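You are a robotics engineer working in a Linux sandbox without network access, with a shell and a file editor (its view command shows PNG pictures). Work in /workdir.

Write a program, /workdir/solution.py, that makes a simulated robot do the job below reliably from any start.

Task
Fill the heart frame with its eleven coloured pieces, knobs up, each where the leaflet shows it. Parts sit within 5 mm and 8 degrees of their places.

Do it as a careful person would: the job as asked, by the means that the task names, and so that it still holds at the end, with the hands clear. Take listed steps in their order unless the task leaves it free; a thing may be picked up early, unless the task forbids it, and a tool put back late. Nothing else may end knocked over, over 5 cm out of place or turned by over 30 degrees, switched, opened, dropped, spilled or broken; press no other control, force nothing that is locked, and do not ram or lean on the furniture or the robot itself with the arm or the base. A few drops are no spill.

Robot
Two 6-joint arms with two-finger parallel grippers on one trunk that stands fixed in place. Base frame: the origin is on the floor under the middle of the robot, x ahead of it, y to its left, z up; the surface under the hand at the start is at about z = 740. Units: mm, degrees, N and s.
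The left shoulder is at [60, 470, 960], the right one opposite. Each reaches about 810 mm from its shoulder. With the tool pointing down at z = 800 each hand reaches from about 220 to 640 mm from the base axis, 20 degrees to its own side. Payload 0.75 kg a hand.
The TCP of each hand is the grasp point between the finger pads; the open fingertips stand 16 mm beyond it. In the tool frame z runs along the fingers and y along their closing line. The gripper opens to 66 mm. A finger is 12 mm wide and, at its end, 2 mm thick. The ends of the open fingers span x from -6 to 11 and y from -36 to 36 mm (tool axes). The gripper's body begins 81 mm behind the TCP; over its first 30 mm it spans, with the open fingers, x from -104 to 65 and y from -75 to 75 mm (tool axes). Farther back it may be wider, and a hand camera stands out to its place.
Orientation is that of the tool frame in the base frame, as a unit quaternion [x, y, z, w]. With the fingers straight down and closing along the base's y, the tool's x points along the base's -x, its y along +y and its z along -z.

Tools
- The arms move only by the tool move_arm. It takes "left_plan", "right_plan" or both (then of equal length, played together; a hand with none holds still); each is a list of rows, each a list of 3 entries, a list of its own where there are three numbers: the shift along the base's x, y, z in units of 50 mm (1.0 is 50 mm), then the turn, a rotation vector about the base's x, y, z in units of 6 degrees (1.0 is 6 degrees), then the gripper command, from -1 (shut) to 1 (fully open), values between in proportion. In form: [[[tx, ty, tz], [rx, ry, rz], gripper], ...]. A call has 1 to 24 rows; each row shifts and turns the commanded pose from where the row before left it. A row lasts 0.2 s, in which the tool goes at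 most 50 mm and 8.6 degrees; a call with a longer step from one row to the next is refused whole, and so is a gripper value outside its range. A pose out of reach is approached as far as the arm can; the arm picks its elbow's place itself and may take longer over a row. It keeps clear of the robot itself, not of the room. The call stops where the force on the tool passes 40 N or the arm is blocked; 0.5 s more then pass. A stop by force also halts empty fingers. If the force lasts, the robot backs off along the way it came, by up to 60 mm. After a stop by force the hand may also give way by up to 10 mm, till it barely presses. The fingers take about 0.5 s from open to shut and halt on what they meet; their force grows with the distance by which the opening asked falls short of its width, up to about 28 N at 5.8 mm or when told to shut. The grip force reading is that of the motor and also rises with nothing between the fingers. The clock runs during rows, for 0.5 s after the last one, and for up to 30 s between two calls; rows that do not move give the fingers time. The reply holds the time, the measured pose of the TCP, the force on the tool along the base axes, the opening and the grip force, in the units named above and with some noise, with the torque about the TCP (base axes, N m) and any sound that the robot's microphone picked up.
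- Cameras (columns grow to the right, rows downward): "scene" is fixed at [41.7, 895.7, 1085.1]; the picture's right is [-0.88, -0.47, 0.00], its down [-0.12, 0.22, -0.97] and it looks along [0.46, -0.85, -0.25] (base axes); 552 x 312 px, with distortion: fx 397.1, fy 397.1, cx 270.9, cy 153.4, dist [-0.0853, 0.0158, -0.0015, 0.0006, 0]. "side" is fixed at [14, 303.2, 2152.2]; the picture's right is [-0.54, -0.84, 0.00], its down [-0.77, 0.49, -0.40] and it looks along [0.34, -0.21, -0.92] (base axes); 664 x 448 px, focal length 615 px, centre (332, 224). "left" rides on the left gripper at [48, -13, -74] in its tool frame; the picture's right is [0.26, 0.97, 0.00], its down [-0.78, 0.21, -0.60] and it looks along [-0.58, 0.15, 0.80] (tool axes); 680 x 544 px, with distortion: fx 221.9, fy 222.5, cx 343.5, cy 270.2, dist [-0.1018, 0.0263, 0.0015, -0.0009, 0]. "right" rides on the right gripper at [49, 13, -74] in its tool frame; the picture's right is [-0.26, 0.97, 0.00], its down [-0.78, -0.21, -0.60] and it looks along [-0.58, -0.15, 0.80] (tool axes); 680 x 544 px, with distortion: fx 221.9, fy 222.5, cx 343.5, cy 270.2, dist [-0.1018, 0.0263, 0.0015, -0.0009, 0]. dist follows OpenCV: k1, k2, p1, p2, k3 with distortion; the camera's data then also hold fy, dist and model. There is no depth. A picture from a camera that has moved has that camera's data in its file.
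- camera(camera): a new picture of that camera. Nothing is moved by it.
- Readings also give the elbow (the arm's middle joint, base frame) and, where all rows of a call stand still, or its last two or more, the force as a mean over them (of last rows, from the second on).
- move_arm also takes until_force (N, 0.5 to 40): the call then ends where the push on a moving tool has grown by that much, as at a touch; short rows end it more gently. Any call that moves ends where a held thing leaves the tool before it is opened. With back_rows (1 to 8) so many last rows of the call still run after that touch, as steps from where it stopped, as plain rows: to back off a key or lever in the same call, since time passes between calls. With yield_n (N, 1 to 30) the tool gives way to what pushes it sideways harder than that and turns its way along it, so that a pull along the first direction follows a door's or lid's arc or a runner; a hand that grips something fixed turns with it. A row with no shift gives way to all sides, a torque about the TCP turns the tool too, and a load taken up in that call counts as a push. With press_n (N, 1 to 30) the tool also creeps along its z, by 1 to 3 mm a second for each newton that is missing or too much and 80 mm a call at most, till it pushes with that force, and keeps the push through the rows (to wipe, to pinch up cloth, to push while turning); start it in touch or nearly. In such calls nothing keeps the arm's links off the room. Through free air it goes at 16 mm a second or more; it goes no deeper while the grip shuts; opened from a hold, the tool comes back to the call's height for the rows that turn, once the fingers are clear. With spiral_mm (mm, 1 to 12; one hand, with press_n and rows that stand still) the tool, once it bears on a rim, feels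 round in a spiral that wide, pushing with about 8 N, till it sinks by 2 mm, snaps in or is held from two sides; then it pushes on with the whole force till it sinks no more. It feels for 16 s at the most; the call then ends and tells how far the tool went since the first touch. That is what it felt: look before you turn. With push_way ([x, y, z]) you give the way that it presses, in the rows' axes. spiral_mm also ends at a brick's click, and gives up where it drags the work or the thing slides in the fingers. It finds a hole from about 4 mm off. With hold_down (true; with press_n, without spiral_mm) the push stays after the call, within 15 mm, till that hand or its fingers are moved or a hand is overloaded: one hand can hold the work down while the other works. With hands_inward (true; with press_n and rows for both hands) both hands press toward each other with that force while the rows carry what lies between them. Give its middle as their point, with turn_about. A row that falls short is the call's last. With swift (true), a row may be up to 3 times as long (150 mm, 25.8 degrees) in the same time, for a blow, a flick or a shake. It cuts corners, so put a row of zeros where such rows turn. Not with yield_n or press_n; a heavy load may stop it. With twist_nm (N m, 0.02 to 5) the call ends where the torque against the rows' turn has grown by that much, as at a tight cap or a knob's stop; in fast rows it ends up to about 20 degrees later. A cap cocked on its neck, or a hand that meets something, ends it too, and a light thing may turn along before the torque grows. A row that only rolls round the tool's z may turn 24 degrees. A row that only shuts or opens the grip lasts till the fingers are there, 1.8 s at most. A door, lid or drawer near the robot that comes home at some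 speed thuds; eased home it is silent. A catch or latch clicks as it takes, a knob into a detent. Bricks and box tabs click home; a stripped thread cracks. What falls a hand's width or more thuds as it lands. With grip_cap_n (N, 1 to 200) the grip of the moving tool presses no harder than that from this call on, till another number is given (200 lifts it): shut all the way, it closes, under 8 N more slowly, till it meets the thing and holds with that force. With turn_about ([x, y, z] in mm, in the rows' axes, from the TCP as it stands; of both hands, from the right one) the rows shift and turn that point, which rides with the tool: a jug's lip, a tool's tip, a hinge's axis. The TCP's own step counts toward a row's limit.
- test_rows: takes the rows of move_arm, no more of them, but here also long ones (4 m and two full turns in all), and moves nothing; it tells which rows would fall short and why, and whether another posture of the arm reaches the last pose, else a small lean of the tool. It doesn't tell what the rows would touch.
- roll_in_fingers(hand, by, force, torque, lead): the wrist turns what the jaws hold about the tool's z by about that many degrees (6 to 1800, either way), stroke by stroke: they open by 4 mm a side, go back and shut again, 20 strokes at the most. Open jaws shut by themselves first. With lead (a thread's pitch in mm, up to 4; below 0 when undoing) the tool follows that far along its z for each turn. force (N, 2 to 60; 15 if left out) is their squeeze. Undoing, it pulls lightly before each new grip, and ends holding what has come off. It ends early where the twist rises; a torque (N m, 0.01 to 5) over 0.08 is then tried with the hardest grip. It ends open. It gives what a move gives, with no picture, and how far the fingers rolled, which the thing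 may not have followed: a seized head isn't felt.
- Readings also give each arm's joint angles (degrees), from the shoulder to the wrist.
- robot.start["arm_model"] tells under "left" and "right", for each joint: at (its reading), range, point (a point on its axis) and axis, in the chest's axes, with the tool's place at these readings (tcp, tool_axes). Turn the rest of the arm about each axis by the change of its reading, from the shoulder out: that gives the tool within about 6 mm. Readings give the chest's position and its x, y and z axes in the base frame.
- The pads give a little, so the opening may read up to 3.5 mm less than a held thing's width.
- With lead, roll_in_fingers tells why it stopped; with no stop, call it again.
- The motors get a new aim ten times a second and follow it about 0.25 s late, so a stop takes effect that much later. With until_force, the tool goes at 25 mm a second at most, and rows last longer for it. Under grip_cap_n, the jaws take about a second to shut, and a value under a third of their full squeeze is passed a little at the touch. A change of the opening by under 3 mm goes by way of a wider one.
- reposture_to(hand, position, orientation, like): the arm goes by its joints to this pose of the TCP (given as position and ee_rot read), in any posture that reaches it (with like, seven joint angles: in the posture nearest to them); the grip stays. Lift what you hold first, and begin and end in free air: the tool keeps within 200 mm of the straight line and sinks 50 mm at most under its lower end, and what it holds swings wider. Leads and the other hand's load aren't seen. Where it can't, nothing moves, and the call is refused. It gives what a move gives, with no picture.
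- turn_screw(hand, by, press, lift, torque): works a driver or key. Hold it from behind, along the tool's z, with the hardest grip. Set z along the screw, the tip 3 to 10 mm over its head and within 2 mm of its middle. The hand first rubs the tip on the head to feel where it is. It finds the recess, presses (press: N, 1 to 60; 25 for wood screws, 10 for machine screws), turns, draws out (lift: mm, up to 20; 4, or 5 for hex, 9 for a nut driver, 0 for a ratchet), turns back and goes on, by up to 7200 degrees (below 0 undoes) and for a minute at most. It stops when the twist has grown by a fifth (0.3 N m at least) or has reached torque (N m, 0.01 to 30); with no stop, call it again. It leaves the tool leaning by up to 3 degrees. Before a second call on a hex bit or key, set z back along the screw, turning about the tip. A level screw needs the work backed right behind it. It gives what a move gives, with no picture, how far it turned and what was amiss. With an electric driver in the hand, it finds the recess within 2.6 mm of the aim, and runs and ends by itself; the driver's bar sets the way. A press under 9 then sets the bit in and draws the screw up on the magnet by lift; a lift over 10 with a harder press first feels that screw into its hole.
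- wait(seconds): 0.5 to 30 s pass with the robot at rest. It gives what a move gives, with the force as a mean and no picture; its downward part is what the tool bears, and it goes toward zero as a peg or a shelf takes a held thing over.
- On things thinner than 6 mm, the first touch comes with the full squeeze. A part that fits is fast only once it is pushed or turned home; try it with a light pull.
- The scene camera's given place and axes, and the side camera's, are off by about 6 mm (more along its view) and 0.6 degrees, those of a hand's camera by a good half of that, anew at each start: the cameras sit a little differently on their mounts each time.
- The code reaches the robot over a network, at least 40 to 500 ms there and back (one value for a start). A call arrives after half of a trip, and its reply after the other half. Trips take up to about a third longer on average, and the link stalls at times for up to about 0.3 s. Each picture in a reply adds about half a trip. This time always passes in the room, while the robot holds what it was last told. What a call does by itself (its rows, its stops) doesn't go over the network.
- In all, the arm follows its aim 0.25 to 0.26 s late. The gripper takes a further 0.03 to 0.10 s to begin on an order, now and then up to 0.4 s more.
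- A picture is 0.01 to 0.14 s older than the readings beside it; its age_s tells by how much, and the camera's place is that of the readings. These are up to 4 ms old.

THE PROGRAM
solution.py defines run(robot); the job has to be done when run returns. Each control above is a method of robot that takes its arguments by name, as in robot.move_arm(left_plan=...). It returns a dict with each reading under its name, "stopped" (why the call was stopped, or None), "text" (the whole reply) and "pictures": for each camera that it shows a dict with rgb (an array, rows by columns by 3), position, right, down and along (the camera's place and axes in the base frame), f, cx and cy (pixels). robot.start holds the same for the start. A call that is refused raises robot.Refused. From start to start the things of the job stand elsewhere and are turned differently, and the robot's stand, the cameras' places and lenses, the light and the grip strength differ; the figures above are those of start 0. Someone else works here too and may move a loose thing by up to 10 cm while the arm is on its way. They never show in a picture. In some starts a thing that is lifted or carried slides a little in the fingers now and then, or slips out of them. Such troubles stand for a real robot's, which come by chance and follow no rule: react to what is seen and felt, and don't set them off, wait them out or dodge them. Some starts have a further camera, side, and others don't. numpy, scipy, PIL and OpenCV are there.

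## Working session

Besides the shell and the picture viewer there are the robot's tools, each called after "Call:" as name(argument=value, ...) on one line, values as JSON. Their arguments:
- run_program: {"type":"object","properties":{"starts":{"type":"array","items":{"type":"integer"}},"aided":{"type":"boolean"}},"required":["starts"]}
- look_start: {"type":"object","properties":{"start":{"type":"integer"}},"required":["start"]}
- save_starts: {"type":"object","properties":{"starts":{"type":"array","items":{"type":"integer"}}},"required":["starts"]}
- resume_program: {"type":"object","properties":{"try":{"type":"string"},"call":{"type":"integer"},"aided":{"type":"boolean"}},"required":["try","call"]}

Start 0 reads:
t: 0.0
left_position: [329.7, 124.6, 999.2]
left_ee_rot: [0.002, 1.0, 0.006, -0.005]
left_contact_force: [0.6, -0.3, 0.0]
left_moment: [0.05, 0.01, -0.01]
left_width: 66.0
left_gripper_force: 0.1
left_joint angles: [52.0, 16.7, 0.0, 79.2, 0.1, 85.0, 51.7]
left_elbow: [147.9, 356.9, 1229.6]
right_position: [359.3, -211.8, 979.8]
right_ee_rot: [-0.003, 1.0, -0.005, -0.004]
right_contact_force: [-0.1, 0.1, 0.1]
right_moment: [0.0, 0.02, 0.01]
right_width: 66.0
right_gripper_force: 0.0
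right_joint angles: [40.8, 9.0, 0.0, 94.0, -0.1, 77.8, 40.5]
right_elbow: [139.6, -400.8, 1245.6]
chest position: [0.2, 0.0, 960.0]
chest axes: [[1.0, 0.0004, 0.0], [-0.0004, 1.0, 0.0], [0.0, 0.0, 1.0]]
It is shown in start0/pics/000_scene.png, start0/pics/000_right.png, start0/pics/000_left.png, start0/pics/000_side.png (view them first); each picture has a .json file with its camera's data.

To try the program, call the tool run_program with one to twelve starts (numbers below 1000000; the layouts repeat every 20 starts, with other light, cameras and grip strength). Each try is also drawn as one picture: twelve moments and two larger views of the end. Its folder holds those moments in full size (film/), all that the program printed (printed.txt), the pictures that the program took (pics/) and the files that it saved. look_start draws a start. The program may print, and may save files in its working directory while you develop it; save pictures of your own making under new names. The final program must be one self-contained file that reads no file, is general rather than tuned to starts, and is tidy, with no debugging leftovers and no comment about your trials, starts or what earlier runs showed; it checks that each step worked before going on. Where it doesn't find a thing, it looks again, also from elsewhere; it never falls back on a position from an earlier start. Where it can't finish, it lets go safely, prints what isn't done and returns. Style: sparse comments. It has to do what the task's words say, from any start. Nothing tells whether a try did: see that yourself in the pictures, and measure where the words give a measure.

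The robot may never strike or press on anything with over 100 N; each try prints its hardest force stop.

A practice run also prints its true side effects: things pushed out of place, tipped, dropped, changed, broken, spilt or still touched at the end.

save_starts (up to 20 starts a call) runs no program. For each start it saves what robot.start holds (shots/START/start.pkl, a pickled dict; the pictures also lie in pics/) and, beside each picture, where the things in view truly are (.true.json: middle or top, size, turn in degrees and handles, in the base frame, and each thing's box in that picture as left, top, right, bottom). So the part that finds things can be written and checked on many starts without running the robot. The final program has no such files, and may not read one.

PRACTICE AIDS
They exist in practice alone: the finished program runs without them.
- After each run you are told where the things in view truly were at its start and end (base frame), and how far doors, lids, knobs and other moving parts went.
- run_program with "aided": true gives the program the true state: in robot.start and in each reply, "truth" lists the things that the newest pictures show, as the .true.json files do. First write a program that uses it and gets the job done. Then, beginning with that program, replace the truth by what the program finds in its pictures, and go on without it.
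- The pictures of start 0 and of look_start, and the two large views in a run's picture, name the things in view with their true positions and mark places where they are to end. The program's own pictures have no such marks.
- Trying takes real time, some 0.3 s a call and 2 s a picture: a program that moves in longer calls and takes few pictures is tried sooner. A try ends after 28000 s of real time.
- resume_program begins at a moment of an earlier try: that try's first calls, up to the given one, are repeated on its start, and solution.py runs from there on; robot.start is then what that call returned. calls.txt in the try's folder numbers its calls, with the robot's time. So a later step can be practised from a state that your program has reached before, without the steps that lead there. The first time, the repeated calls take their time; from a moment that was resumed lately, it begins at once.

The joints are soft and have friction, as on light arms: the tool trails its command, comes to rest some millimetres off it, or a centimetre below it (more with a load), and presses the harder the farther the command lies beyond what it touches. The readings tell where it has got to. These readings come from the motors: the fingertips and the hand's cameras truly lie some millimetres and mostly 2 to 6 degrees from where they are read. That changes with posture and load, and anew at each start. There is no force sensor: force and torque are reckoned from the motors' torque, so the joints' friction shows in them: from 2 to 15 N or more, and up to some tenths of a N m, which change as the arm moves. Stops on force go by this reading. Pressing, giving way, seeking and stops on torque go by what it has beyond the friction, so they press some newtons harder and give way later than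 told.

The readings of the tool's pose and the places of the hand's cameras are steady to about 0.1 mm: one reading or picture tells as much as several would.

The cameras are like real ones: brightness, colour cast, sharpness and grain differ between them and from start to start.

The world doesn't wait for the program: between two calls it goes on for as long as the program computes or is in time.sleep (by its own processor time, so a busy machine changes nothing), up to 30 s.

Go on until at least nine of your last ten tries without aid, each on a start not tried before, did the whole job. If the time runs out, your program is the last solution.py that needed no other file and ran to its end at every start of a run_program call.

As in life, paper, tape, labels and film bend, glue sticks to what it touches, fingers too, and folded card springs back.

```bash
cd /workdir; ls -laR . | head -50; for f in start0/pics/*.json; do echo $f; cat $f; echo; done; nproc; free -g; python3 -V; pip list 2>/dev/null
```

```text
.:
total 16
drwxr-xr-x  4 agent agent 4096 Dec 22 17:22 .
drwxr-xr-x 22 root  root  4096 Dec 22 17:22 ..
drwxr-xr-x  2 agent agent 4096 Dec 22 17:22 pics
drwxr-xr-x  3 agent agent 4096 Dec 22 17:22 start0

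./pics:
total 8
drwxr-xr-x 2 agent agent 4096 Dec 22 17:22 .
drwxr-xr-x 4 agent agent 4096 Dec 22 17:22 ..

./start0:
total 12
drwxr-xr-x 3 agent agent 4096 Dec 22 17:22 .
drwxr-xr-x 4 agent agent 4096 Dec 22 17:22 ..
drwxr-xr-x 2 agent agent 4096 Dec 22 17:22 pics

./start0/pics:
total 1472
drwxr-xr-x 2 agent agent   4096 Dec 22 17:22 .
drwxr-xr-x 3 agent agent   4096 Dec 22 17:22 ..
-rw-r--r-- 1 agent agent    275 Jan  1  1970 000_left.json
-rw-r--r-- 1 agent agent 430156 Jan  1  1970 000_left.png
-rw-r--r-- 1 agent agent    276 Jan  1  1970 000_right.json
-rw-r--r-- 1 agent agent 426517 Jan  1  1970 000_right.png
-rw-r--r-- 1 agent agent    273 Jan  1  1970 000_scene.json
-rw-r--r-- 1 agent agent 226252 Jan  1  1970 000_scene.png
-rw-r--r-- 1 agent agent    196 Jan  1  1970 000_side.json
-rw-r--r-- 1 agent agent 387254 Jan  1  1970 000_side.png
start0/pics/000_left.json
{"position": [280.6, 111.4, 1073.7], "right": [-0.2527, 0.9674, 0.0147], "down": [0.7836, 0.1957, 0.5895], "along": [0.5674, 0.1606, -0.8076], "f": 221.9, "cx": 343.5, "cy": 270.2, "fy": 222.5, "dist": [-0.1018, 0.0263, 0.0015, -0.0009, 0], "model": "radial", "age_s": 0.026}
start0/pics/000_right.json
{"position": [311.1, -197.6, 1053.6], "right": [0.2513, 0.9678, -0.0121], "down": [0.7829, -0.1959, 0.5904], "along": [0.569, -0.1579, -0.807], "f": 221.9, "cx": 343.5, "cy": 270.2, "fy": 222.5, "dist": [-0.1018, 0.0263, 0.0015, -0.0009, 0], "model": "radial", "age_s": 0.026}
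start0/pics/000_scene.json
{"position": [41.7, 895.7, 1085.1], "right": [-0.8808, -0.4736, 0.0], "down": [-0.1204, 0.224, -0.9671], "along": [0.458, -0.8518, -0.2543], "f": 397.1, "cx": 270.9, "cy": 153.4, "fy": 397.1, "dist": [-0.0853, 0.0158, -0.0015, 0.0006, 0], "model": "radial", "age_s": 0.037}
start0/pics/000_side.json
{"position": [14.0, 303.2, 2152.2], "right": [-0.5381, -0.8429, 0.0], "down": [-0.7732, 0.4936, -0.3981], "along": [0.3355, -0.2142, -0.9173], "f": 615.4, "cx": 332.0, "cy": 224.0, "age_s": 0.043}
2
               total        used        free      shared  buff/cache   available
Mem:               3           0           3           0           0           3
Swap:              0           0           0
Python 3.13.15
```

View /workdir/start0/pics/000_scene.png

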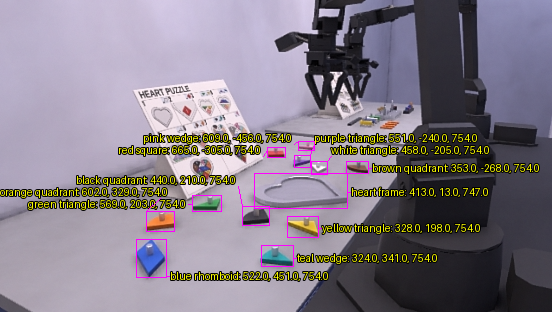

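View /workdir/start0/pics/000_right.png

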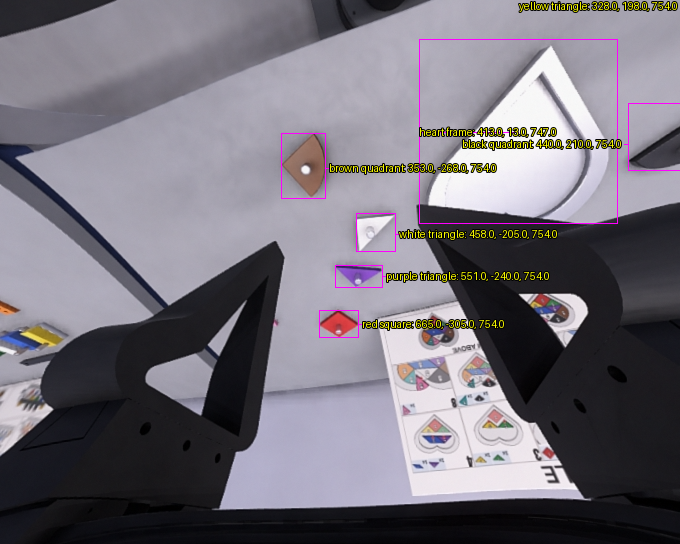

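View /workdir/start0/pics/000_left.png

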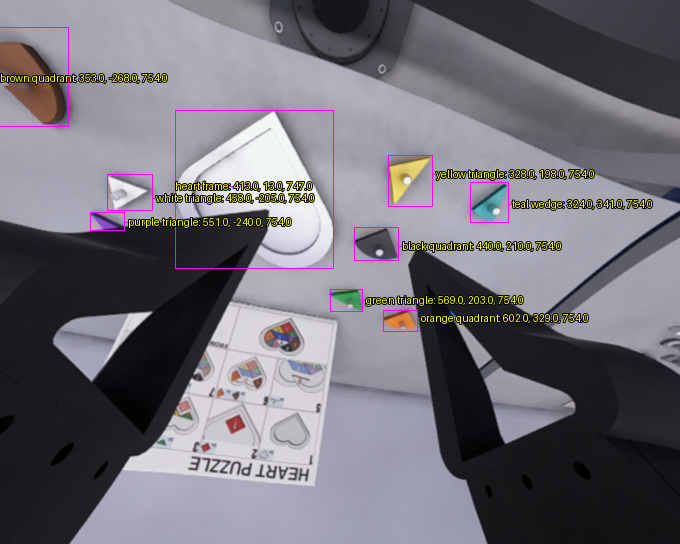

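View /workdir/start0/pics/000_side.png

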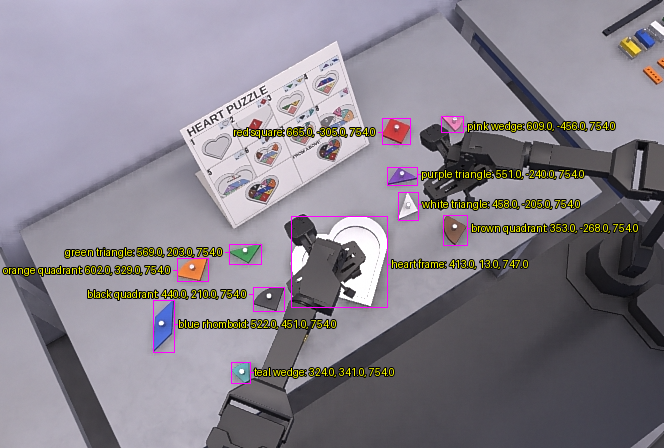

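Call:
save_starts(starts=[0,1,2,3,4,5,6,7,8,9,10,11,12,13,14,15,16,17,18,19])

```text
shots/0: start.pkl, pics/000_scene.true.json, pics/000_right.true.json, pics/000_left.true.json, pics/000_side.true.json
shots/1: start.pkl, pics/000_scene.true.json, pics/000_right.true.json, pics/000_left.true.json, pics/000_side.true.json
shots/2: start.pkl, pics/000_scene.true.json, pics/000_right.true.json, pics/000_left.true.json, pics/000_side.true.json
shots/3: start.pkl, pics/000_scene.true.json, pics/000_right.true.json, pics/000_left.true.json, pics/000_side.true.json
shots/4: start.pkl, pics/000_scene.true.json, pics/000_right.true.json, pics/000_left.true.json, pics/000_side.true.json
shots/5: start.pkl, pics/000_scene.true.json, pics/000_right.true.json, pics/000_left.true.json, pics/000_side.true.json
shots/6: start.pkl, pics/000_scene.true.json, pics/000_right.true.json, pics/000_left.true.json, pics/000_side.true.json
shots/7: start.pkl, pics/000_scene.true.json, pics/000_right.true.json, pics/000_left.true.json, pics/000_side.true.json
shots/8: start.pkl, pics/000_scene.true.json, pics/000_right.true.json, pics/000_left.true.json, pics/000_side.true.json
shots/9: start.pkl, pics/000_scene.true.json, pics/000_right.true.json, pics/000_left.true.json, pics/000_side.true.json
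shots/10: start.pkl, pics/000_scene.true.json, pics/000_right.true.json, pics/000_left.true.json, pics/000_side.true.json
shots/11: start.pkl, pics/000_scene.true.json, pics/000_right.true.json, pics/000_left.true.json, pics/000_side.true.json
shots/12: start.pkl, pics/000_scene.true.json, pics/000_right.true.json, pics/000_left.true.json, pics/000_side.true.json
shots/13: start.pkl, pics/000_scene.true.json, pics/000_right.true.json, pics/000_left.true.json, pics/000_side.true.json
shots/14: start.pkl, pics/000_scene.true.json, pics/000_right.true.json, pics/000_left.true.json, pics/000_side.true.json
shots/15: start.pkl, pics/000_scene.true.json, pics/000_right.true.json, pics/000_left.true.json, pics/000_side.true.json
shots/16: start.pkl, pics/000_scene.true.json, pics/000_right.true.json, pics/000_left.true.json, pics/000_side.true.json
shots/17: start.pkl, pics/000_scene.true.json, pics/000_right.true.json, pics/000_left.true.json, pics/000_side.true.json
shots/18: start.pkl, pics/000_scene.true.json, pics/000_right.true.json, pics/000_left.true.json, pics/000_side.true.json
shots/19: start.pkl, pics/000_scene.true.json, pics/000_right.true.json, pics/000_left.true.json, pics/000_side.true.json
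```

```bash
cd /workdir; ls -R shots | head -40; python3 -c "
import numpy, scipy, cv2, PIL
print(numpy.__version__, scipy.__version__, cv2.__version__, PIL.__version__)
import importlib
for m in ['matplotlib','sklearn','skimage','torch','numba','shapely']:
    try: importlib.import_module(m); print(m,'ok')
    except Exception as e: print(m,'no')
"; which gcc g++
```

```text
shots:
0
1
10
11
12
13
14
15
16
17
18
19
2
3
4
5
6
7
8
9

shots/0:
pics
start.pkl

shots/0/pics:
000_left.json
000_left.png
000_left.true.json
000_right.json
000_right.png
000_right.true.json
000_scene.json
000_scene.png
000_scene.true.json
000_side.json
000_side.png
000_side.true.json

2.3.5 1.16.1 4.12.0 12.3.0
matplotlib no
sklearn no
skimage no
torch no
numba no
shapely nowhich: no gcc in (/usr/local/sbin:/usr/local/bin:/usr/sbin:/usr/bin:/sbin:/bin)
which: no g++ in (/usr/local/sbin:/usr/local/bin:/usr/sbin:/usr/bin:/sbin:/bin)
```

```bash
cd /workdir; cat shots/0/pics/000_side.true.json; echo; python3 -c "
import pickle
s=pickle.load(open('shots/0/start.pkl','rb'))
for k,v in s.items():
    if k=='pictures':
        for c,p in v.items(): print(c,{a:(b.shape if a=='rgb' else b) for a,b in p.items()})
    else: print(k,':',v)
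"
```

```text
{"time_s": 0.0, "things": [{"name": "heart frame", "centre": [413.0, 13.0, 747.0], "size": [246.0, 225.0, 14.0], "yaw": -94.0, "tilt": 0, "foot_top_z": [740.0, 754.0], "box": [291, 216, 387, 307]}, {"name": "red square", "centre": [665.0, -305.0, 754.0], "size": [81.0, 81.0, 28.0], "yaw": 166.0, "tilt": 0, "foot_top_z": [740.0, 768.0], "box": [382, 118, 410, 144]}, {"name": "yellow triangle", "centre": [328.0, 198.0, 754.0], "size": [80.0, 40.0, 28.0], "yaw": -15.0, "tilt": 0, "foot_top_z": [740.0, 768.0]}, {"name": "blue rhomboid", "centre": [522.0, 451.0, 754.0], "size": [121.0, 40.0, 28.0], "yaw": 150.0, "tilt": 0, "foot_top_z": [740.0, 768.0], "box": [153, 300, 174, 352]}, {"name": "white triangle", "centre": [458.0, -205.0, 754.0], "size": [80.0, 40.0, 28.0], "yaw": 127.0, "tilt": 0, "foot_top_z": [740.0, 768.0], "box": [398, 192, 418, 220]}, {"name": "green triangle", "centre": [569.0, 203.0, 754.0], "size": [80.0, 40.0, 28.0], "yaw": -107.0, "tilt": 0, "foot_top_z": [740.0, 768.0], "box": [229, 244, 261, 264]}, {"name": "purple triangle", "centre": [551.0, -240.0, 754.0], "size": [80.0, 40.0, 28.0], "yaw": -110.0, "tilt": 0, "foot_top_z": [740.0, 768.0], "box": [387, 167, 417, 185]}, {"name": "orange quadrant", "centre": [602.0, 329.0, 754.0], "size": [57.0, 81.0, 28.0], "yaw": 0.0, "tilt": 0, "foot_top_z": [740.0, 768.0], "box": [177, 258, 208, 281]}, {"name": "teal wedge", "centre": [324.0, 341.0, 754.0], "size": [40.0, 57.0, 28.0], "yaw": -73.0, "tilt": 0, "foot_top_z": [740.0, 768.0], "box": [231, 362, 250, 383]}, {"name": "pink wedge", "centre": [609.0, -456.0, 754.0], "size": [40.0, 57.0, 28.0], "yaw": 93.0, "tilt": 0, "foot_top_z": [740.0, 768.0], "box": [441, 116, 463, 132]}, {"name": "black quadrant", "centre": [440.0, 210.0, 754.0], "size":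 [81.0, 57.0, 28.0], "yaw": -94.0, "tilt": 0, "foot_top_z": [740.0, 768.0], "box": [253, 287, 284, 311]}, {"name": "brown quadrant", "centre": [353.0, -268.0, 754.0], "size": [57.0, 81.0, 28.0], "yaw": -111.0, "tilt": 0, "foot_top_z": [740.0, 768.0], "box": [443, 215, 467, 245]}]}
stopped : None
text : t: 0.0
left_position: [329.7, 124.6, 999.2]
left_ee_rot: [0.002, 1.0, 0.006, -0.005]
left_contact_force: [0.6, -0.3, 0.0]
left_moment: [0.05, 0.01, -0.01]
left_width: 66.0
left_gripper_force: 0.1
left_joint angles: [52.0, 16.7, 0.0, 79.2, 0.1, 85.0, 51.7]
left_elbow: [147.9, 356.9, 1229.6]
right_position: [359.3, -211.8, 979.8]
right_ee_rot: [-0.003, 1.0, -0.005, -0.004]
right_contact_force: [-0.1, 0.1, 0.1]
right_moment: [0.0, 0.02, 0.01]
right_width: 66.0
right_gripper_force: 0.0
right_joint angles: [40.8, 9.0, 0.0, 94.0, -0.1, 77.8, 40.5]
right_elbow: [139.6, -400.8, 1245.6]
chest position: [0.2, 0.0, 960.0]
chest axes: [[1.0, 0.0004, 0.0], [-0.0004, 1.0, 0.0], [0.0, 0.0, 1.0]]
t : 0.0
left_position : [329.7, 124.6, 999.2]
left_ee_rot : [0.002, 1.0, 0.006, -0.005]
left_contact_force : [0.6, -0.3, 0.0]
left_moment : [0.05, 0.01, -0.01]
left_width : 66.0
left_gripper_force : 0.1
left_joint angles : [52.0, 16.7, 0.0, 79.2, 0.1, 85.0, 51.7]
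left_elbow : [147.9, 356.9, 1229.6]
right_position : [359.3, -211.8, 979.8]
right_ee_rot : [-0.003, 1.0, -0.005, -0.004]
right_contact_force : [-0.1, 0.1, 0.1]
right_moment : [0.0, 0.02, 0.01]
right_width : 66.0
right_gripper_force : 0.0
right_joint angles : [40.8, 9.0, 0.0, 94.0, -0.1, 77.8, 40.5]
right_elbow : [139.6, -400.8, 1245.6]
chest position : [0.2, 0.0, 960.0]
chest axes : [[1.0, 0.0004, 0.0], [-0.0004, 1.0, 0.0], [0.0, 0.0, 1.0]]
scene {'position': array([  41.7,  895.7, 1085.1]), 'right': array([-0.8808, -0.4736,  0.    ]), 'down': array([-0.1204,  0.224 , -0.9671]), 'along': array([ 0.458 , -0.8518, -0.2543]), 'f': 397.1, 'cx': 270.9, 'cy': 153.4, 'fy': 397.1, 'dist': array([-0.0853,  0.0158, -0.0015,  0.0006,  0.    ]), 'model': 'radial', 'age_s': 0.037, 'rgb': (312, 552, 3)}
right {'position': array([ 311.1, -197.6, 1053.6]), 'right': array([ 0.2513,  0.9678, -0.0121]), 'down': array([ 0.7829, -0.1959,  0.5904]), 'along': array([ 0.569 , -0.1579, -0.807 ]), 'f': 221.9, 'cx': 343.5, 'cy': 270.2, 'fy': 222.5, 'dist': array([-0.1018,  0.0263,  0.0015, -0.0009,  0.    ]), 'model': 'radial', 'age_s': 0.026, 'rgb': (544, 680, 3)}
left {'position': array([ 280.6,  111.4, 1073.7]), 'right': array([-0.2527,  0.9674,  0.0147]), 'down': array([0.7836, 0.1957, 0.5895]), 'along': array([ 0.5674,  0.1606, -0.8076]), 'f': 221.9, 'cx': 343.5, 'cy': 270.2, 'fy': 222.5, 'dist': array([-0.1018,  0.0263,  0.0015, -0.0009,  0.    ]), 'model': 'radial', 'age_s': 0.026, 'rgb': (544, 680, 3)}
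side {'position': array([  14. ,  303.2, 2152.2]), 'right': array([-0.5381, -0.8429,  0.    ]), 'down': array([-0.7732,  0.4936, -0.3981]), 'along': array([ 0.3355, -0.2142, -0.9173]), 'f': 615.4, 'cx': 332.0, 'cy': 224.0, 'age_s': 0.043, 'rgb': (448, 664, 3)}
arm_model : {'left': {'at': [51.96, 16.74, 0.0, 79.24, 0.11, 84.98, 51.72], 'range': [[-175.0, 175.0], [-104.0, 70.0], [0.0, 0.0], [2.0, 178.0], [-175.0, 175.0], [-105.0, 126.0], [-175.0, 175.0]], 'point': [[60.0, 470.0, -48.0], [60.0, 470.0, 0.0], [60.0, 470.0, 0.0], [148.4, 357.0, 270.1], [270.9, 200.4, 249.3], [332.2, 122.0, 238.9], [331.0, 123.3, 134.2]], 'axis': [[0.0, 0.0, -1.0], [0.7876, 0.6161, 0.0], [0.0, 0.0, 0.0], [0.7876, 0.6161, 0.0], [-0.6128, 0.7833, 0.1042], [0.7875, 0.6163, -0.002], [0.0119, -0.012, 0.9999]], 'slides': [False, False, False, False, False, False, False], 'tcp': [329.9, 124.4, 39.2], 'tool_axes': [[-0.9999, 0.0033, 0.0112], [0.0034, 0.9999, 0.012], [-0.0111, 0.012, -0.9999]]}, 'right': {'at': [40.79, 8.97, 0.0, 94.04, -0.06, 77.81, 40.5], 'range': [[-175.0, 175.0], [-104.0, 70.0], [0.0, 0.0], [2.0, 178.0], [-175.0, 175.0], [-105.0, 126.0], [-175.0, 175.0]], 'point': [[60.0, -470.0, -48.1], [60.0, -470.0, 0.0], [60.0, -470.0, 0.0], [140.0, -401.0, 287.0], [287.5, -273.7, 242.0], [361.2, -210.0, 219.5], [360.2, -211.1, 114.8]], 'axis': [[0.0, 0.0, 1.0], [-0.6533, 0.7571, 0.0], [0.0, 0.0, 0.0], [-0.6533, 0.7571, 0.0], [0.7376, 0.6366, -0.2251], [-0.6535, 0.7569, -0.001], [-0.0102, -0.0101, -0.9999]], 'slides': [False, False, False, False, False, False, False], 'tcp': [359.3, -212.0, 19.8], 'tool_axes': [[-0.9999, -0.0046, 0.0095], [-0.0047, 0.9999, -0.01], [-0.0094, -0.0101, -0.9999]]}}
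```

```bash
cd /workdir; mkdir -p tmp; python3 -c "
import cv2,numpy as np
for name in ['side','scene']:
  ims=[cv2.imread(f'shots/{i}/pics/000_{name}.png') for i in range(20)]
  print([im.shape for im in ims])
  ims=[cv2.resize(im,(664,448) if name=='side' else (552,312)) for im in ims]
  for k in range(0,18,9):
    g=np.vstack([np.hstack(ims[k+3*r:k+3*r+3]) for r in range(3)])
    cv2.imwrite(f'tmp/{name}{k}.png',g)
"
```

```text
[(448, 664, 3), (448, 664, 3), (448, 664, 3), (448, 664, 3), (448, 664, 3), (448, 664, 3), (448, 664, 3), (448, 664, 3), (448, 664, 3), (448, 664, 3), (448, 664, 3), (448, 664, 3), (448, 664, 3), (448, 664, 3), (448, 664, 3), (448, 664, 3), (448, 664, 3), (448, 664, 3), (448, 664, 3), (448, 664, 3)]
[(312, 552, 3), (312, 552, 3), (312, 552, 3), (312, 552, 3), (312, 552, 3), (312, 552, 3), (312, 552, 3), (312, 552, 3), (312, 552, 3), (312, 552, 3), (312, 552, 3), (312, 552, 3), (312, 552, 3), (312, 552, 3), (312, 552, 3), (312, 552, 3), (312, 552, 3), (312, 552, 3), (312, 552, 3), (312, 552, 3)]
```

View /workdir/tmp/side0.png

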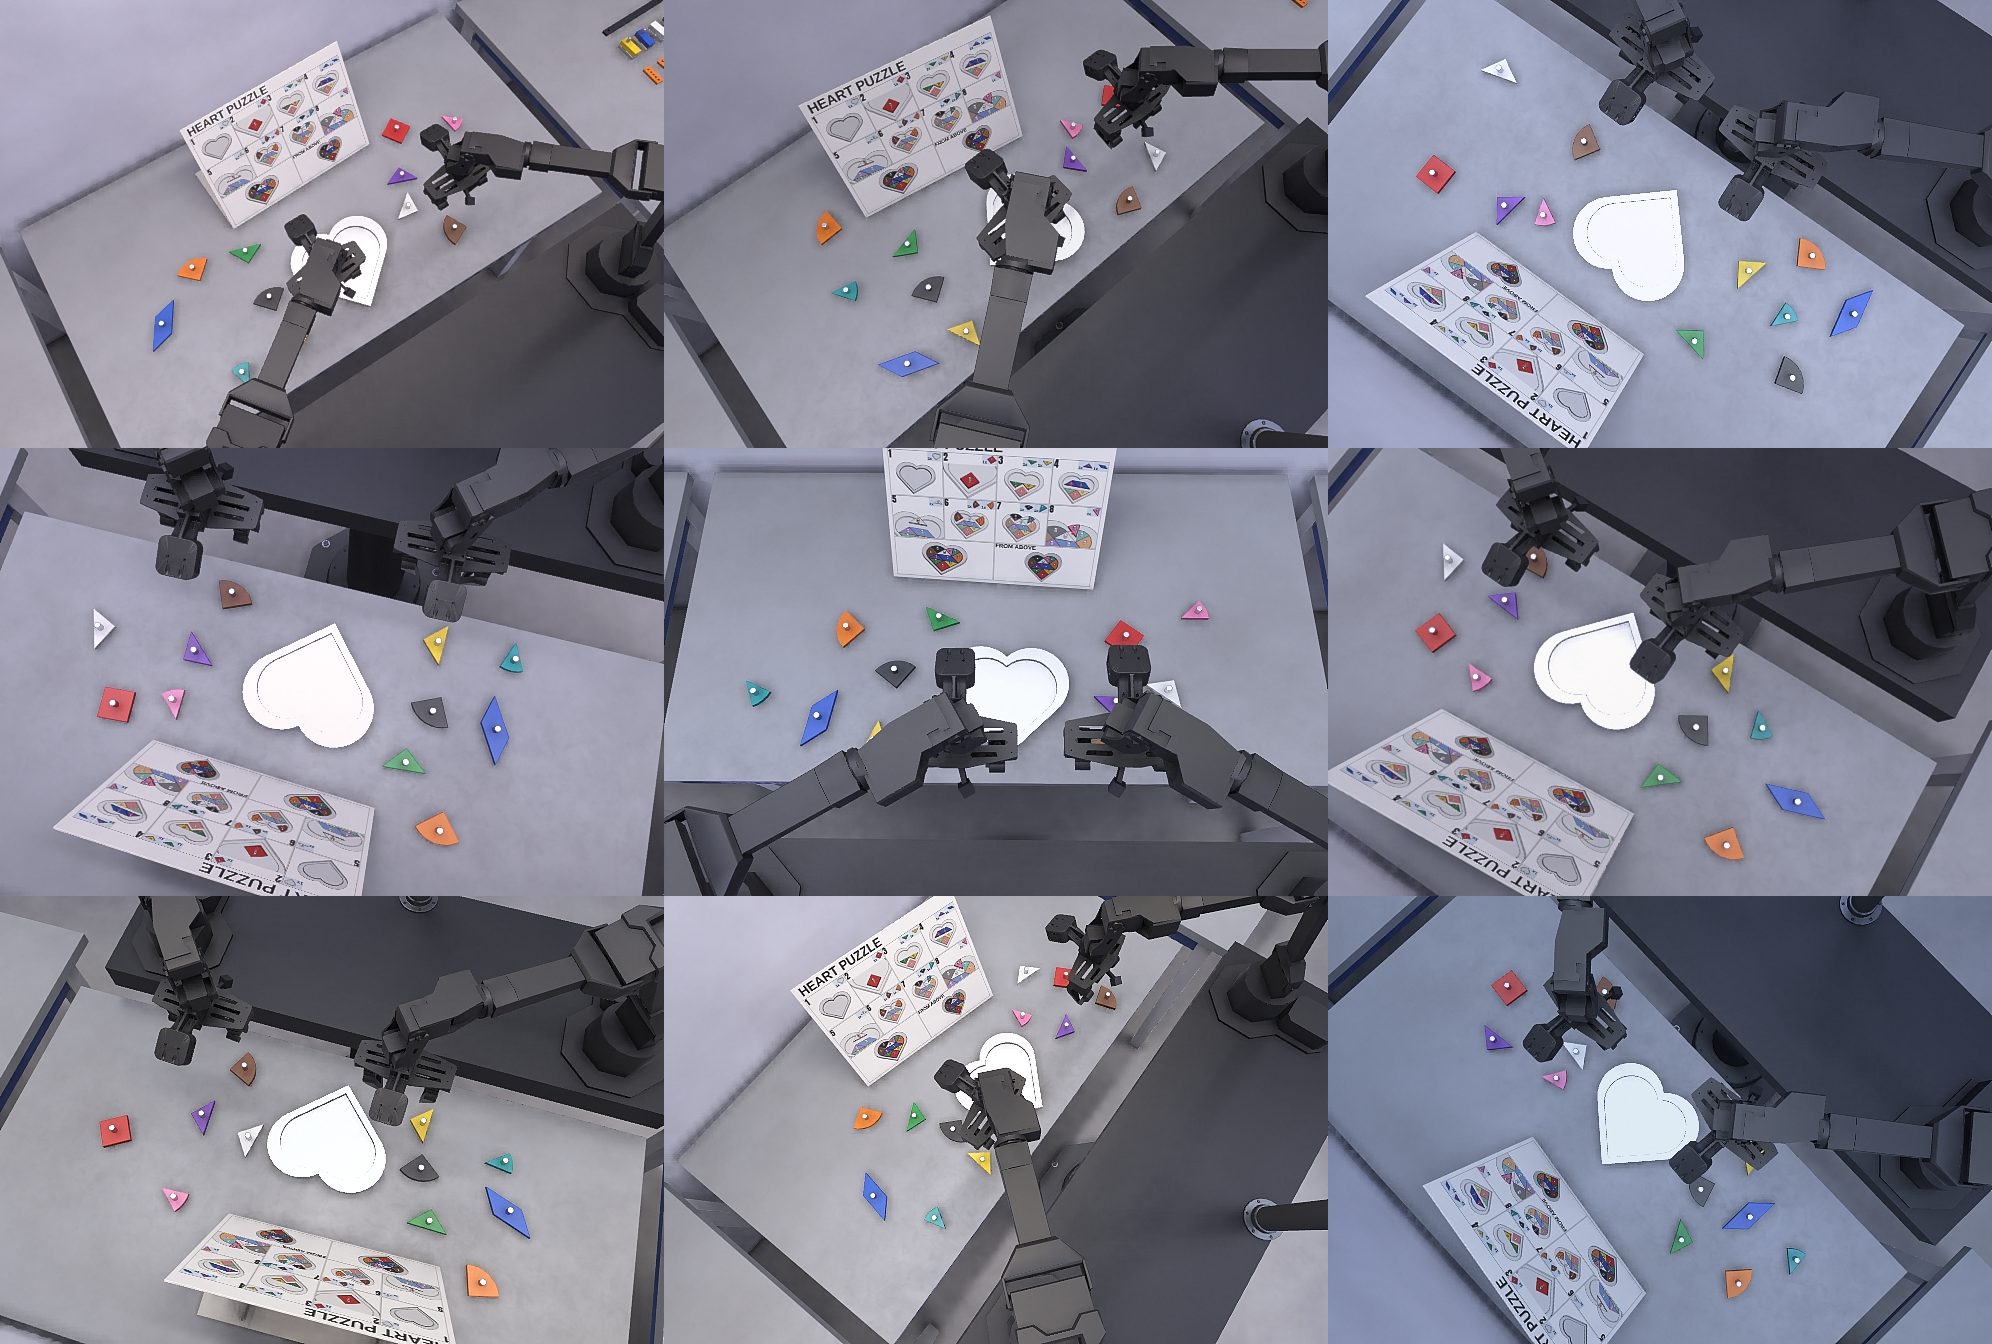

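View /workdir/tmp/scene0.png

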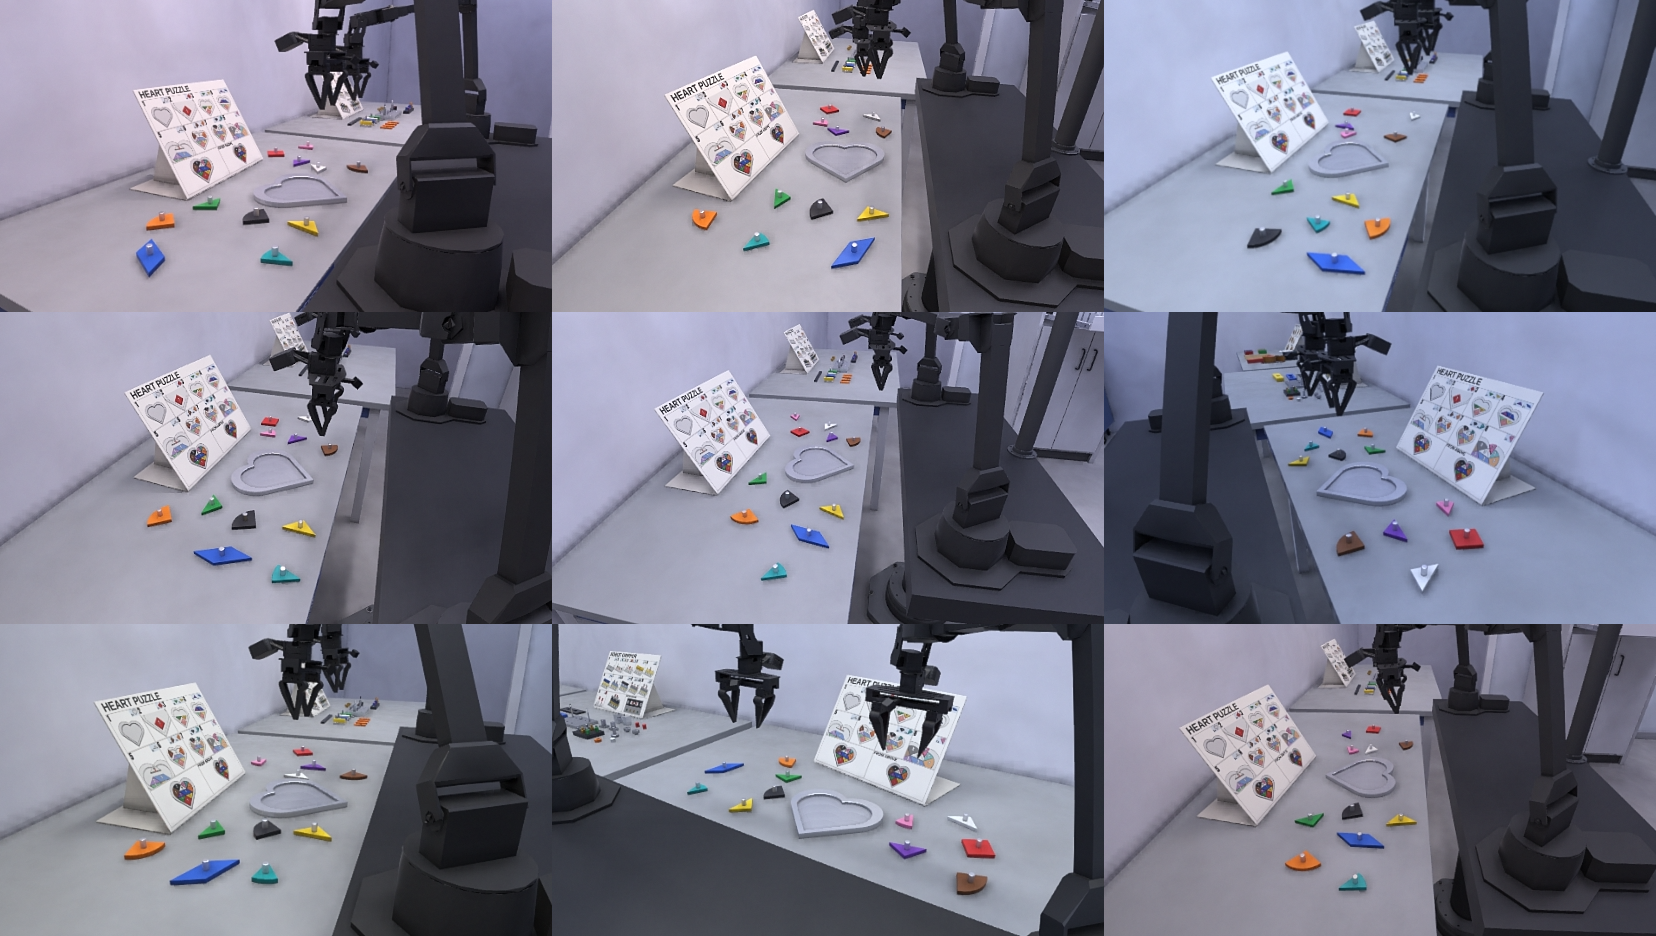

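```bash
cd /workdir; python3 -c "
import json,pickle,numpy as np
for i in range(20):
    T={}
    for c in ['side','scene','left','right']:
        for t in json.load(open(f'shots/{i}/pics/000_{c}.true.json'))['things']: T[t['name']]=t
    s=pickle.load(open(f'shots/{i}/start.pkl','rb'))
    print(i,s['left_position'],s['right_position'],s['chest position'],s['pictures']['left']['f'],s['pictures']['left']['rgb'].shape, s['left_elbow'])
    print('   ',' | '.join(f\"{n[:6]} {t['centre'][0]:.0f},{t['centre'][1]:.0f},{t['yaw']:.0f}\" for n,t in sorted(T.items())), T['heart frame']['size'],T['heart frame']['foot_top_z'],T['red square']['size'])
"
```

```text
0 [329.7, 124.6, 999.2] [359.3, -211.8, 979.8] [0.2, 0.0, 960.0] 221.9 (544, 680, 3) [147.9, 356.9, 1229.6]
    black  440,210,-94 | blue r 522,451,150 | brown  353,-268,-111 | green  569,203,-107 | heart  413,13,-94 | orange 602,329,0 | pink w 609,-456,93 | purple 551,-240,-110 | red sq 665,-305,166 | teal w 324,341,-73 | white  458,-205,127 | yellow 328,198,-15 [246.0, 225.0, 14.0] [740.0, 754.0] [81.0, 81.0, 28.0]
1 [325.4, 138.0, 1056.5] [379.9, -171.4, 972.2] [0.1, -0.1, 960.0] 221.9 (544, 680, 3) [139.7, 370.5, 1239.4]
    black  427,290,-99 | blue r 334,418,-110 | brown  296,-189,-159 | green  534,265,-75 | heart  405,43,-171 | leafle 717,78,-99 | orange 690,379,47 | pink w 530,-227,80 | purple 461,-152,-5 | red sq 525,-361,85 | teal w 536,435,168 | white  342,-327,154 | yellow 311,279,24 [246.0, 225.0, 14.0] [740.0, 754.0] [81.0, 81.0, 28.0]
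2 [279.4, 69.8, 1059.9] [262.8, -119.5, 1069.8] [-0.1, -0.0, 960.0] 221.9 (544, 680, 3) [138.5, 325.9, 1219.8]
    black  526,365,60 | blue r 348,398,-170 | brown  375,-235,103 | green  567,173,-102 | heart  460,-38,-94 | orange 306,265,163 | pink w 538,-215,-73 | purple 573,-301,171 | red sq 605,-452,133 | teal w 434,300,91 | white  346,-475,105 | yellow 397,174,-13 [246.0, 225.0, 14.0] [740.0, 754.0] [81.0, 81.0, 28.0]
3 [331.4, 120.6, 1000.4] [362.4, -206.4, 1041.1] [0.0, 0.1, 959.9] 221.9 (544, 680, 3) [150.7, 354.6, 1230.8]
    black  480,181,-110 | blue r 489,299,29 | brown  361,-240,-21 | green  580,152,-85 | heart  478,-43,-95 | orange 682,235,-5 | pink w 586,-292,91 | purple 488,-279,-133 | red sq 615,-387,-131 | teal w 350,299,-67 | white  480,-457,20 | yellow 354,155,-2 [246.0, 225.0, 14.0] [740.0, 754.0] [81.0, 81.0, 28.0]
4 [269.8, 104.7, 1064.3] [268.0, -107.8, 1075.3] [0.1, -0.0, 960.1] 221.9 (544, 680, 3) [120.2, 358.2, 1238.1]
    black  497,255,-84 | blue r 408,397,-10 | brown  354,-157,-24 | green  611,175,-116 | heart  442,37,-92 | orange 595,353,90 | pink w 643,-350,179 | purple 434,-176,89 | red sq 578,-203,98 | teal w 453,533,156 | white  473,-283,-126 | yellow 359,280,-24 [246.0, 225.0, 14.0] [740.0, 754.0] [81.0, 81.0, 28.0]
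5 [327.7, 129.7, 988.0] [337.2, -103.8, 1003.2] [-0.1, 0.2, 960.0] 221.9 (544, 680, 3) [147.6, 360.2, 1232.1]
    black  422,225,-103 | blue r 444,453,-70 | brown  315,-233,-42 | green  536,213,-50 | heart  412,7,-87 | leafle 736,10,-85 | orange 574,382,7 | pink w 563,-182,-46 | purple 409,-224,85 | red sq 541,-307,-153 | teal w 364,323,-30 | white  401,-366,39 | yellow 306,209,23 [246.0, 225.0, 14.0] [740.0, 754.0] [81.0, 81.0, 28.0]
6 [343.5, 76.3, 982.8] [338.7, -244.4, 1001.9] [-0.1, 0.2, 959.8] 221.9 (544, 680, 3) [169.9, 316.5, 1200.2]
    black  388,159,-85 | blue r 427,345,71 | brown  283,-262,-70 | green  485,199,-90 | heart  370,-33,-91 | leafle 674,34,-87 | orange 580,316,150 | pink w 582,-291,-41 | purple 412,-310,-176 | red sq 494,-466,77 | teal w 338,317,38 | white  428,-202,171 | yellow 294,134,-3 [246.0, 225.0, 14.0] [740.0, 754.0] [81.0, 81.0, 28.0]
7 [364.0, 204.1, 985.9] [387.0, -154.6, 983.0] [-0.2, 0.1, 960.0] 221.9 (544, 680, 3) [145.7, 395.8, 1244.8]
    black  478,225,0 | blue r 529,472,-10 | brown  373,-311,62 | green  571,258,-64 | heart  445,45,-92 | orange 679,334,157 | pink w 525,-138,64 | purple 404,-175,102 | red sq 498,-303,72 | teal w 377,418,-76 | white  602,-252,-106 | yellow 373,241,-6 [246.0, 225.0, 14.0] [740.0, 754.0] [81.0, 81.0, 28.0]
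8 [330.0, 123.3, 1025.6] [382.7, -163.4, 974.2] [0.1, -0.0, 959.8] 221.9 (544, 680, 3) [147.1, 359.6, 1228.9]
    black  435,209,-115 | blue r 404,321,0 | brown  302,-253,-26 | green  541,262,-151 | heart  447,9,96 | orange 520,401,95 | pink w 499,-191,16 | purple 553,-341,-81 | red sq 443,-408,39 | teal w 394,464,142 | white  426,-197,83 | yellow 309,230,11 [246.0, 225.0, 14.0] [740.0, 754.0] [81.0, 81.0, 28.0]
9 [332.7, 117.7, 1048.0] [367.0, -247.6, 971.3] [-0.0, 0.1, 960.1] 221.9 (544, 680, 3) [151.0, 351.0, 1227.9]
    black  429,160,-106 | blue r 382,393,-6 | brown  377,-264,-5 | green  543,170,160 | heart  457,-41,-98 | leafle 711,-23,-89 | orange 680,310,177 | pink w 294,-370,4 | purple 477,-297,-171 | red sq 633,-391,-108 | teal w 335,286,-49 | white  444,-429,-128 | yellow 325,164,23 [246.0, 225.0, 14.0] [740.0, 754.0] [81.0, 81.0, 28.0]
10 [277.7, 78.9, 1064.1] [382.6, -289.7, 982.0] [-0.2, -0.1, 960.1] 221.9 (544, 680, 3) [133.5, 336.6, 1223.5]
    black  480,140,-82 | blue r 384,362,172 | brown  370,-312,-45 | green  630,115,28 | heart  514,-98,-97 | orange 648,302,154 | pink w 568,-311,1 | purple 475,-300,108 | red sq 662,-480,115 | teal w 504,268,-110 | white  547,-549,136 | yellow 379,126,-141 [246.0, 225.0, 14.0] [740.0, 754.0] [81.0, 81.0, 28.0]
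11 [340.9, 87.0, 1009.0] [453.0, -324.4, 1002.5] [-0.0, 0.0, 960.0] 221.9 (544, 680, 3) [164.5, 329.0, 1209.5]
    black  353,194,95 | blue r 546,350,143 | brown  305,-303,157 | green  517,143,-104 | heart  455,-92,7 | leafle 730,-81,-86 | orange 666,203,168 | pink w 525,-372,-118 | purple 413,-283,80 | red sq 523,-525,-165 | teal w 438,246,167 | white  314,-457,99 | yellow 332,104,-170 [246.0, 225.0, 14.0] [740.0, 754.0] [81.0, 81.0, 28.0]
12 [352.1, 7.6, 975.8] [391.8, -410.4, 1064.1] [-0.0, -0.0, 960.0] 221.9 (544, 680, 3) [194.7, 253.7, 1128.1]
    black  430,100,-116 | blue r 462,258,-64 | brown  342,-339,0 | green  527,103,-113 | heart  411,-106,-91 | leafle 691,-49,-87 | orange 588,320,-95 | pink w 470,-305,51 | purple 305,-493,48 | red sq 569,-347,-95 | teal w 328,220,21 | white  552,-448,-32 | yellow 337,125,-108 [246.0, 225.0, 14.0] [740.0, 754.0] [81.0, 81.0, 28.0]
13 [338.6, 98.3, 1005.0] [401.1, -232.4, 991.1] [0.2, -0.1, 960.0] 221.9 (544, 680, 3) [160.9, 335.1, 1214.4]
    black  459,145,61 | blue r 551,330,-90 | brown  335,-300,8 | green  575,152,-129 | heart  439,-84,-80 | leafle 749,-46,-91 | orange 407,313,158 | pink w 543,-295,-45 | purple 448,-316,85 | red sq 658,-363,87 | teal w 302,233,65 | white  425,-432,-174 | yellow 340,136,-2 [246.0, 225.0, 14.0] [740.0, 754.0] [81.0, 81.0, 28.0]
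14 [286.1, 36.0, 1037.0] [377.7, -254.3, 1013.0] [0.1, 0.0, 960.0] 221.9 (544, 680, 3) [152.9, 295.6, 1195.6]
    black  292,228,-50 | blue r 399,244,-108 | brown  279,-356,-87 | green  507,112,-101 | heart  328,-86,-88 | leafle 660,-174,-88 | orange 629,233,-162 | pink w 417,-266,-131 | purple 469,-376,76 | red sq 520,-507,40 | teal w 333,361,56 | white  265,-504,-14 | yellow 286,124,12 [246.0, 225.0, 14.0] [740.0, 754.0] [81.0, 81.0, 28.0]
15 [346.8, 61.7, 1008.5] [424.2, -364.9, 1024.4] [0.0, -0.1, 960.1] 221.9 (544, 680, 3) [177.8, 305.5, 1189.4]
    black  469,141,-10 | blue r 540,353,-26 | brown  510,-537,-68 | green  647,212,66 | heart  408,-85,170 | orange 452,245,130 | pink w 303,-341,-140 | purple 465,-422,126 | red sq 488,-300,102 | teal w 371,96,99 | white  330,-445,22 | yellow 339,307,162 [246.0, 225.0, 14.0] [740.0, 754.0] [81.0, 81.0, 28.0]
16 [286.3, 35.2, 1046.2] [381.4, -261.9, 988.6] [-0.0, -0.2, 960.0] 221.9 (544, 680, 3) [152.0, 297.0, 1191.7]
    black  454,121,-98 | blue r 393,260,91 | brown  372,-266,-2 | green  490,224,145 | heart  439,-74,-89 | leafle 732,-137,-91 | orange 699,241,-119 | pink w 553,-305,21 | purple 316,-410,159 | red sq 504,-413,45 | teal w 302,192,-83 | white  337,-537,-108 | yellow 362,109,-10 [246.0, 225.0, 14.0] [740.0, 754.0] [81.0, 81.0, 28.0]
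17 [378.0, 176.9, 993.6] [375.1, -179.9, 979.1] [-0.1, 0.0, 959.8] 221.9 (544, 680, 3) [160.5, 377.0, 1232.3]
    black  418,224,-108 | blue r 634,348,70 | brown  476,-201,3 | green  501,187,82 | heart  404,6,-90 | leafle 717,7,-97 | orange 474,331,-62 | pink w 355,-175,67 | purple 531,-289,175 | red sq 553,-397,47 | teal w 311,423,-26 | white  340,-305,28 | yellow 318,211,-178 [246.0, 225.0, 14.0] [740.0, 754.0] [81.0, 81.0, 28.0]
18 [343.3, 79.8, 1014.6] [395.0, -296.5, 1013.8] [-0.0, -0.0, 960.0] 221.9 (544, 680, 3) [168.6, 320.4, 1203.7]
    black  299,106,-90 | blue r 428,233,-37 | brown  314,-286,-18 | green  506,123,-176 | heart  389,-86,-86 | leafle 756,-156,-98 | orange 660,198,123 | pink w 581,-136,14 | purple 469,-355,112 | red sq 433,-516,18 | teal w 371,125,15 | white  567,-361,15 | yellow 303,299,-27 [246.0, 225.0, 14.0] [740.0, 754.0] [81.0, 81.0, 28.0]
19 [282.0, 62.8, 1073.9] [353.7, -221.2, 1015.6] [-0.0, -0.1, 959.9] 221.9 (544, 680, 3) [144.3, 316.9, 1211.0]
    black  426,167,-119 | blue r 429,352,-90 | brown  324,-242,-41 | green  563,159,-63 | heart  466,-30,-92 | leafle 734,-84,-85 | orange 561,362,38 | pink w 566,-252,139 | purple 486,-296,93 | red sq 459,-430,-95 | teal w 303,313,-60 | white  332,-426,-86 | yellow 312,202,0 [246.0, 225.0, 14.0] [740.0, 754.0] [81.0, 81.0, 28.0]
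```

```bash
cd /workdir; python3 -c "
import cv2,numpy as np
im=cv2.imread('shots/4/pics/000_side.png')[0:150,210:460]
cv2.imwrite('tmp/a.png',cv2.resize(im,None,fx=6,fy=6,interpolation=cv2.INTER_CUBIC))
ims=[cv2.imread(f'shots/{i}/pics/000_{c}.png')[::-1,::-1] for i in [1,2,3,8,11,14] for c in ['left','right']]
g=np.vstack([np.hstack(ims[3*r:3*r+3]) for r in range(4)])
cv2.imwrite('tmp/b.png',g)
"; cat shots/1/pics/000_side.true.json | python3 -m json.tool | grep -A28 -i leaflet
```

```text
            "name": "leaflet",
            "centre": [
                717.0,
                78.0,
                873.0
            ],
            "size": [
                420.0,
                193.0,
                265.0
            ],
            "yaw": -99.0,
            "tilt": 0,
            "foot_top_z": [
                740.0,
                1005.0
            ],
            "box": [
                134,
                16,
                359,
                218
            ]
        }
    ]
}
```

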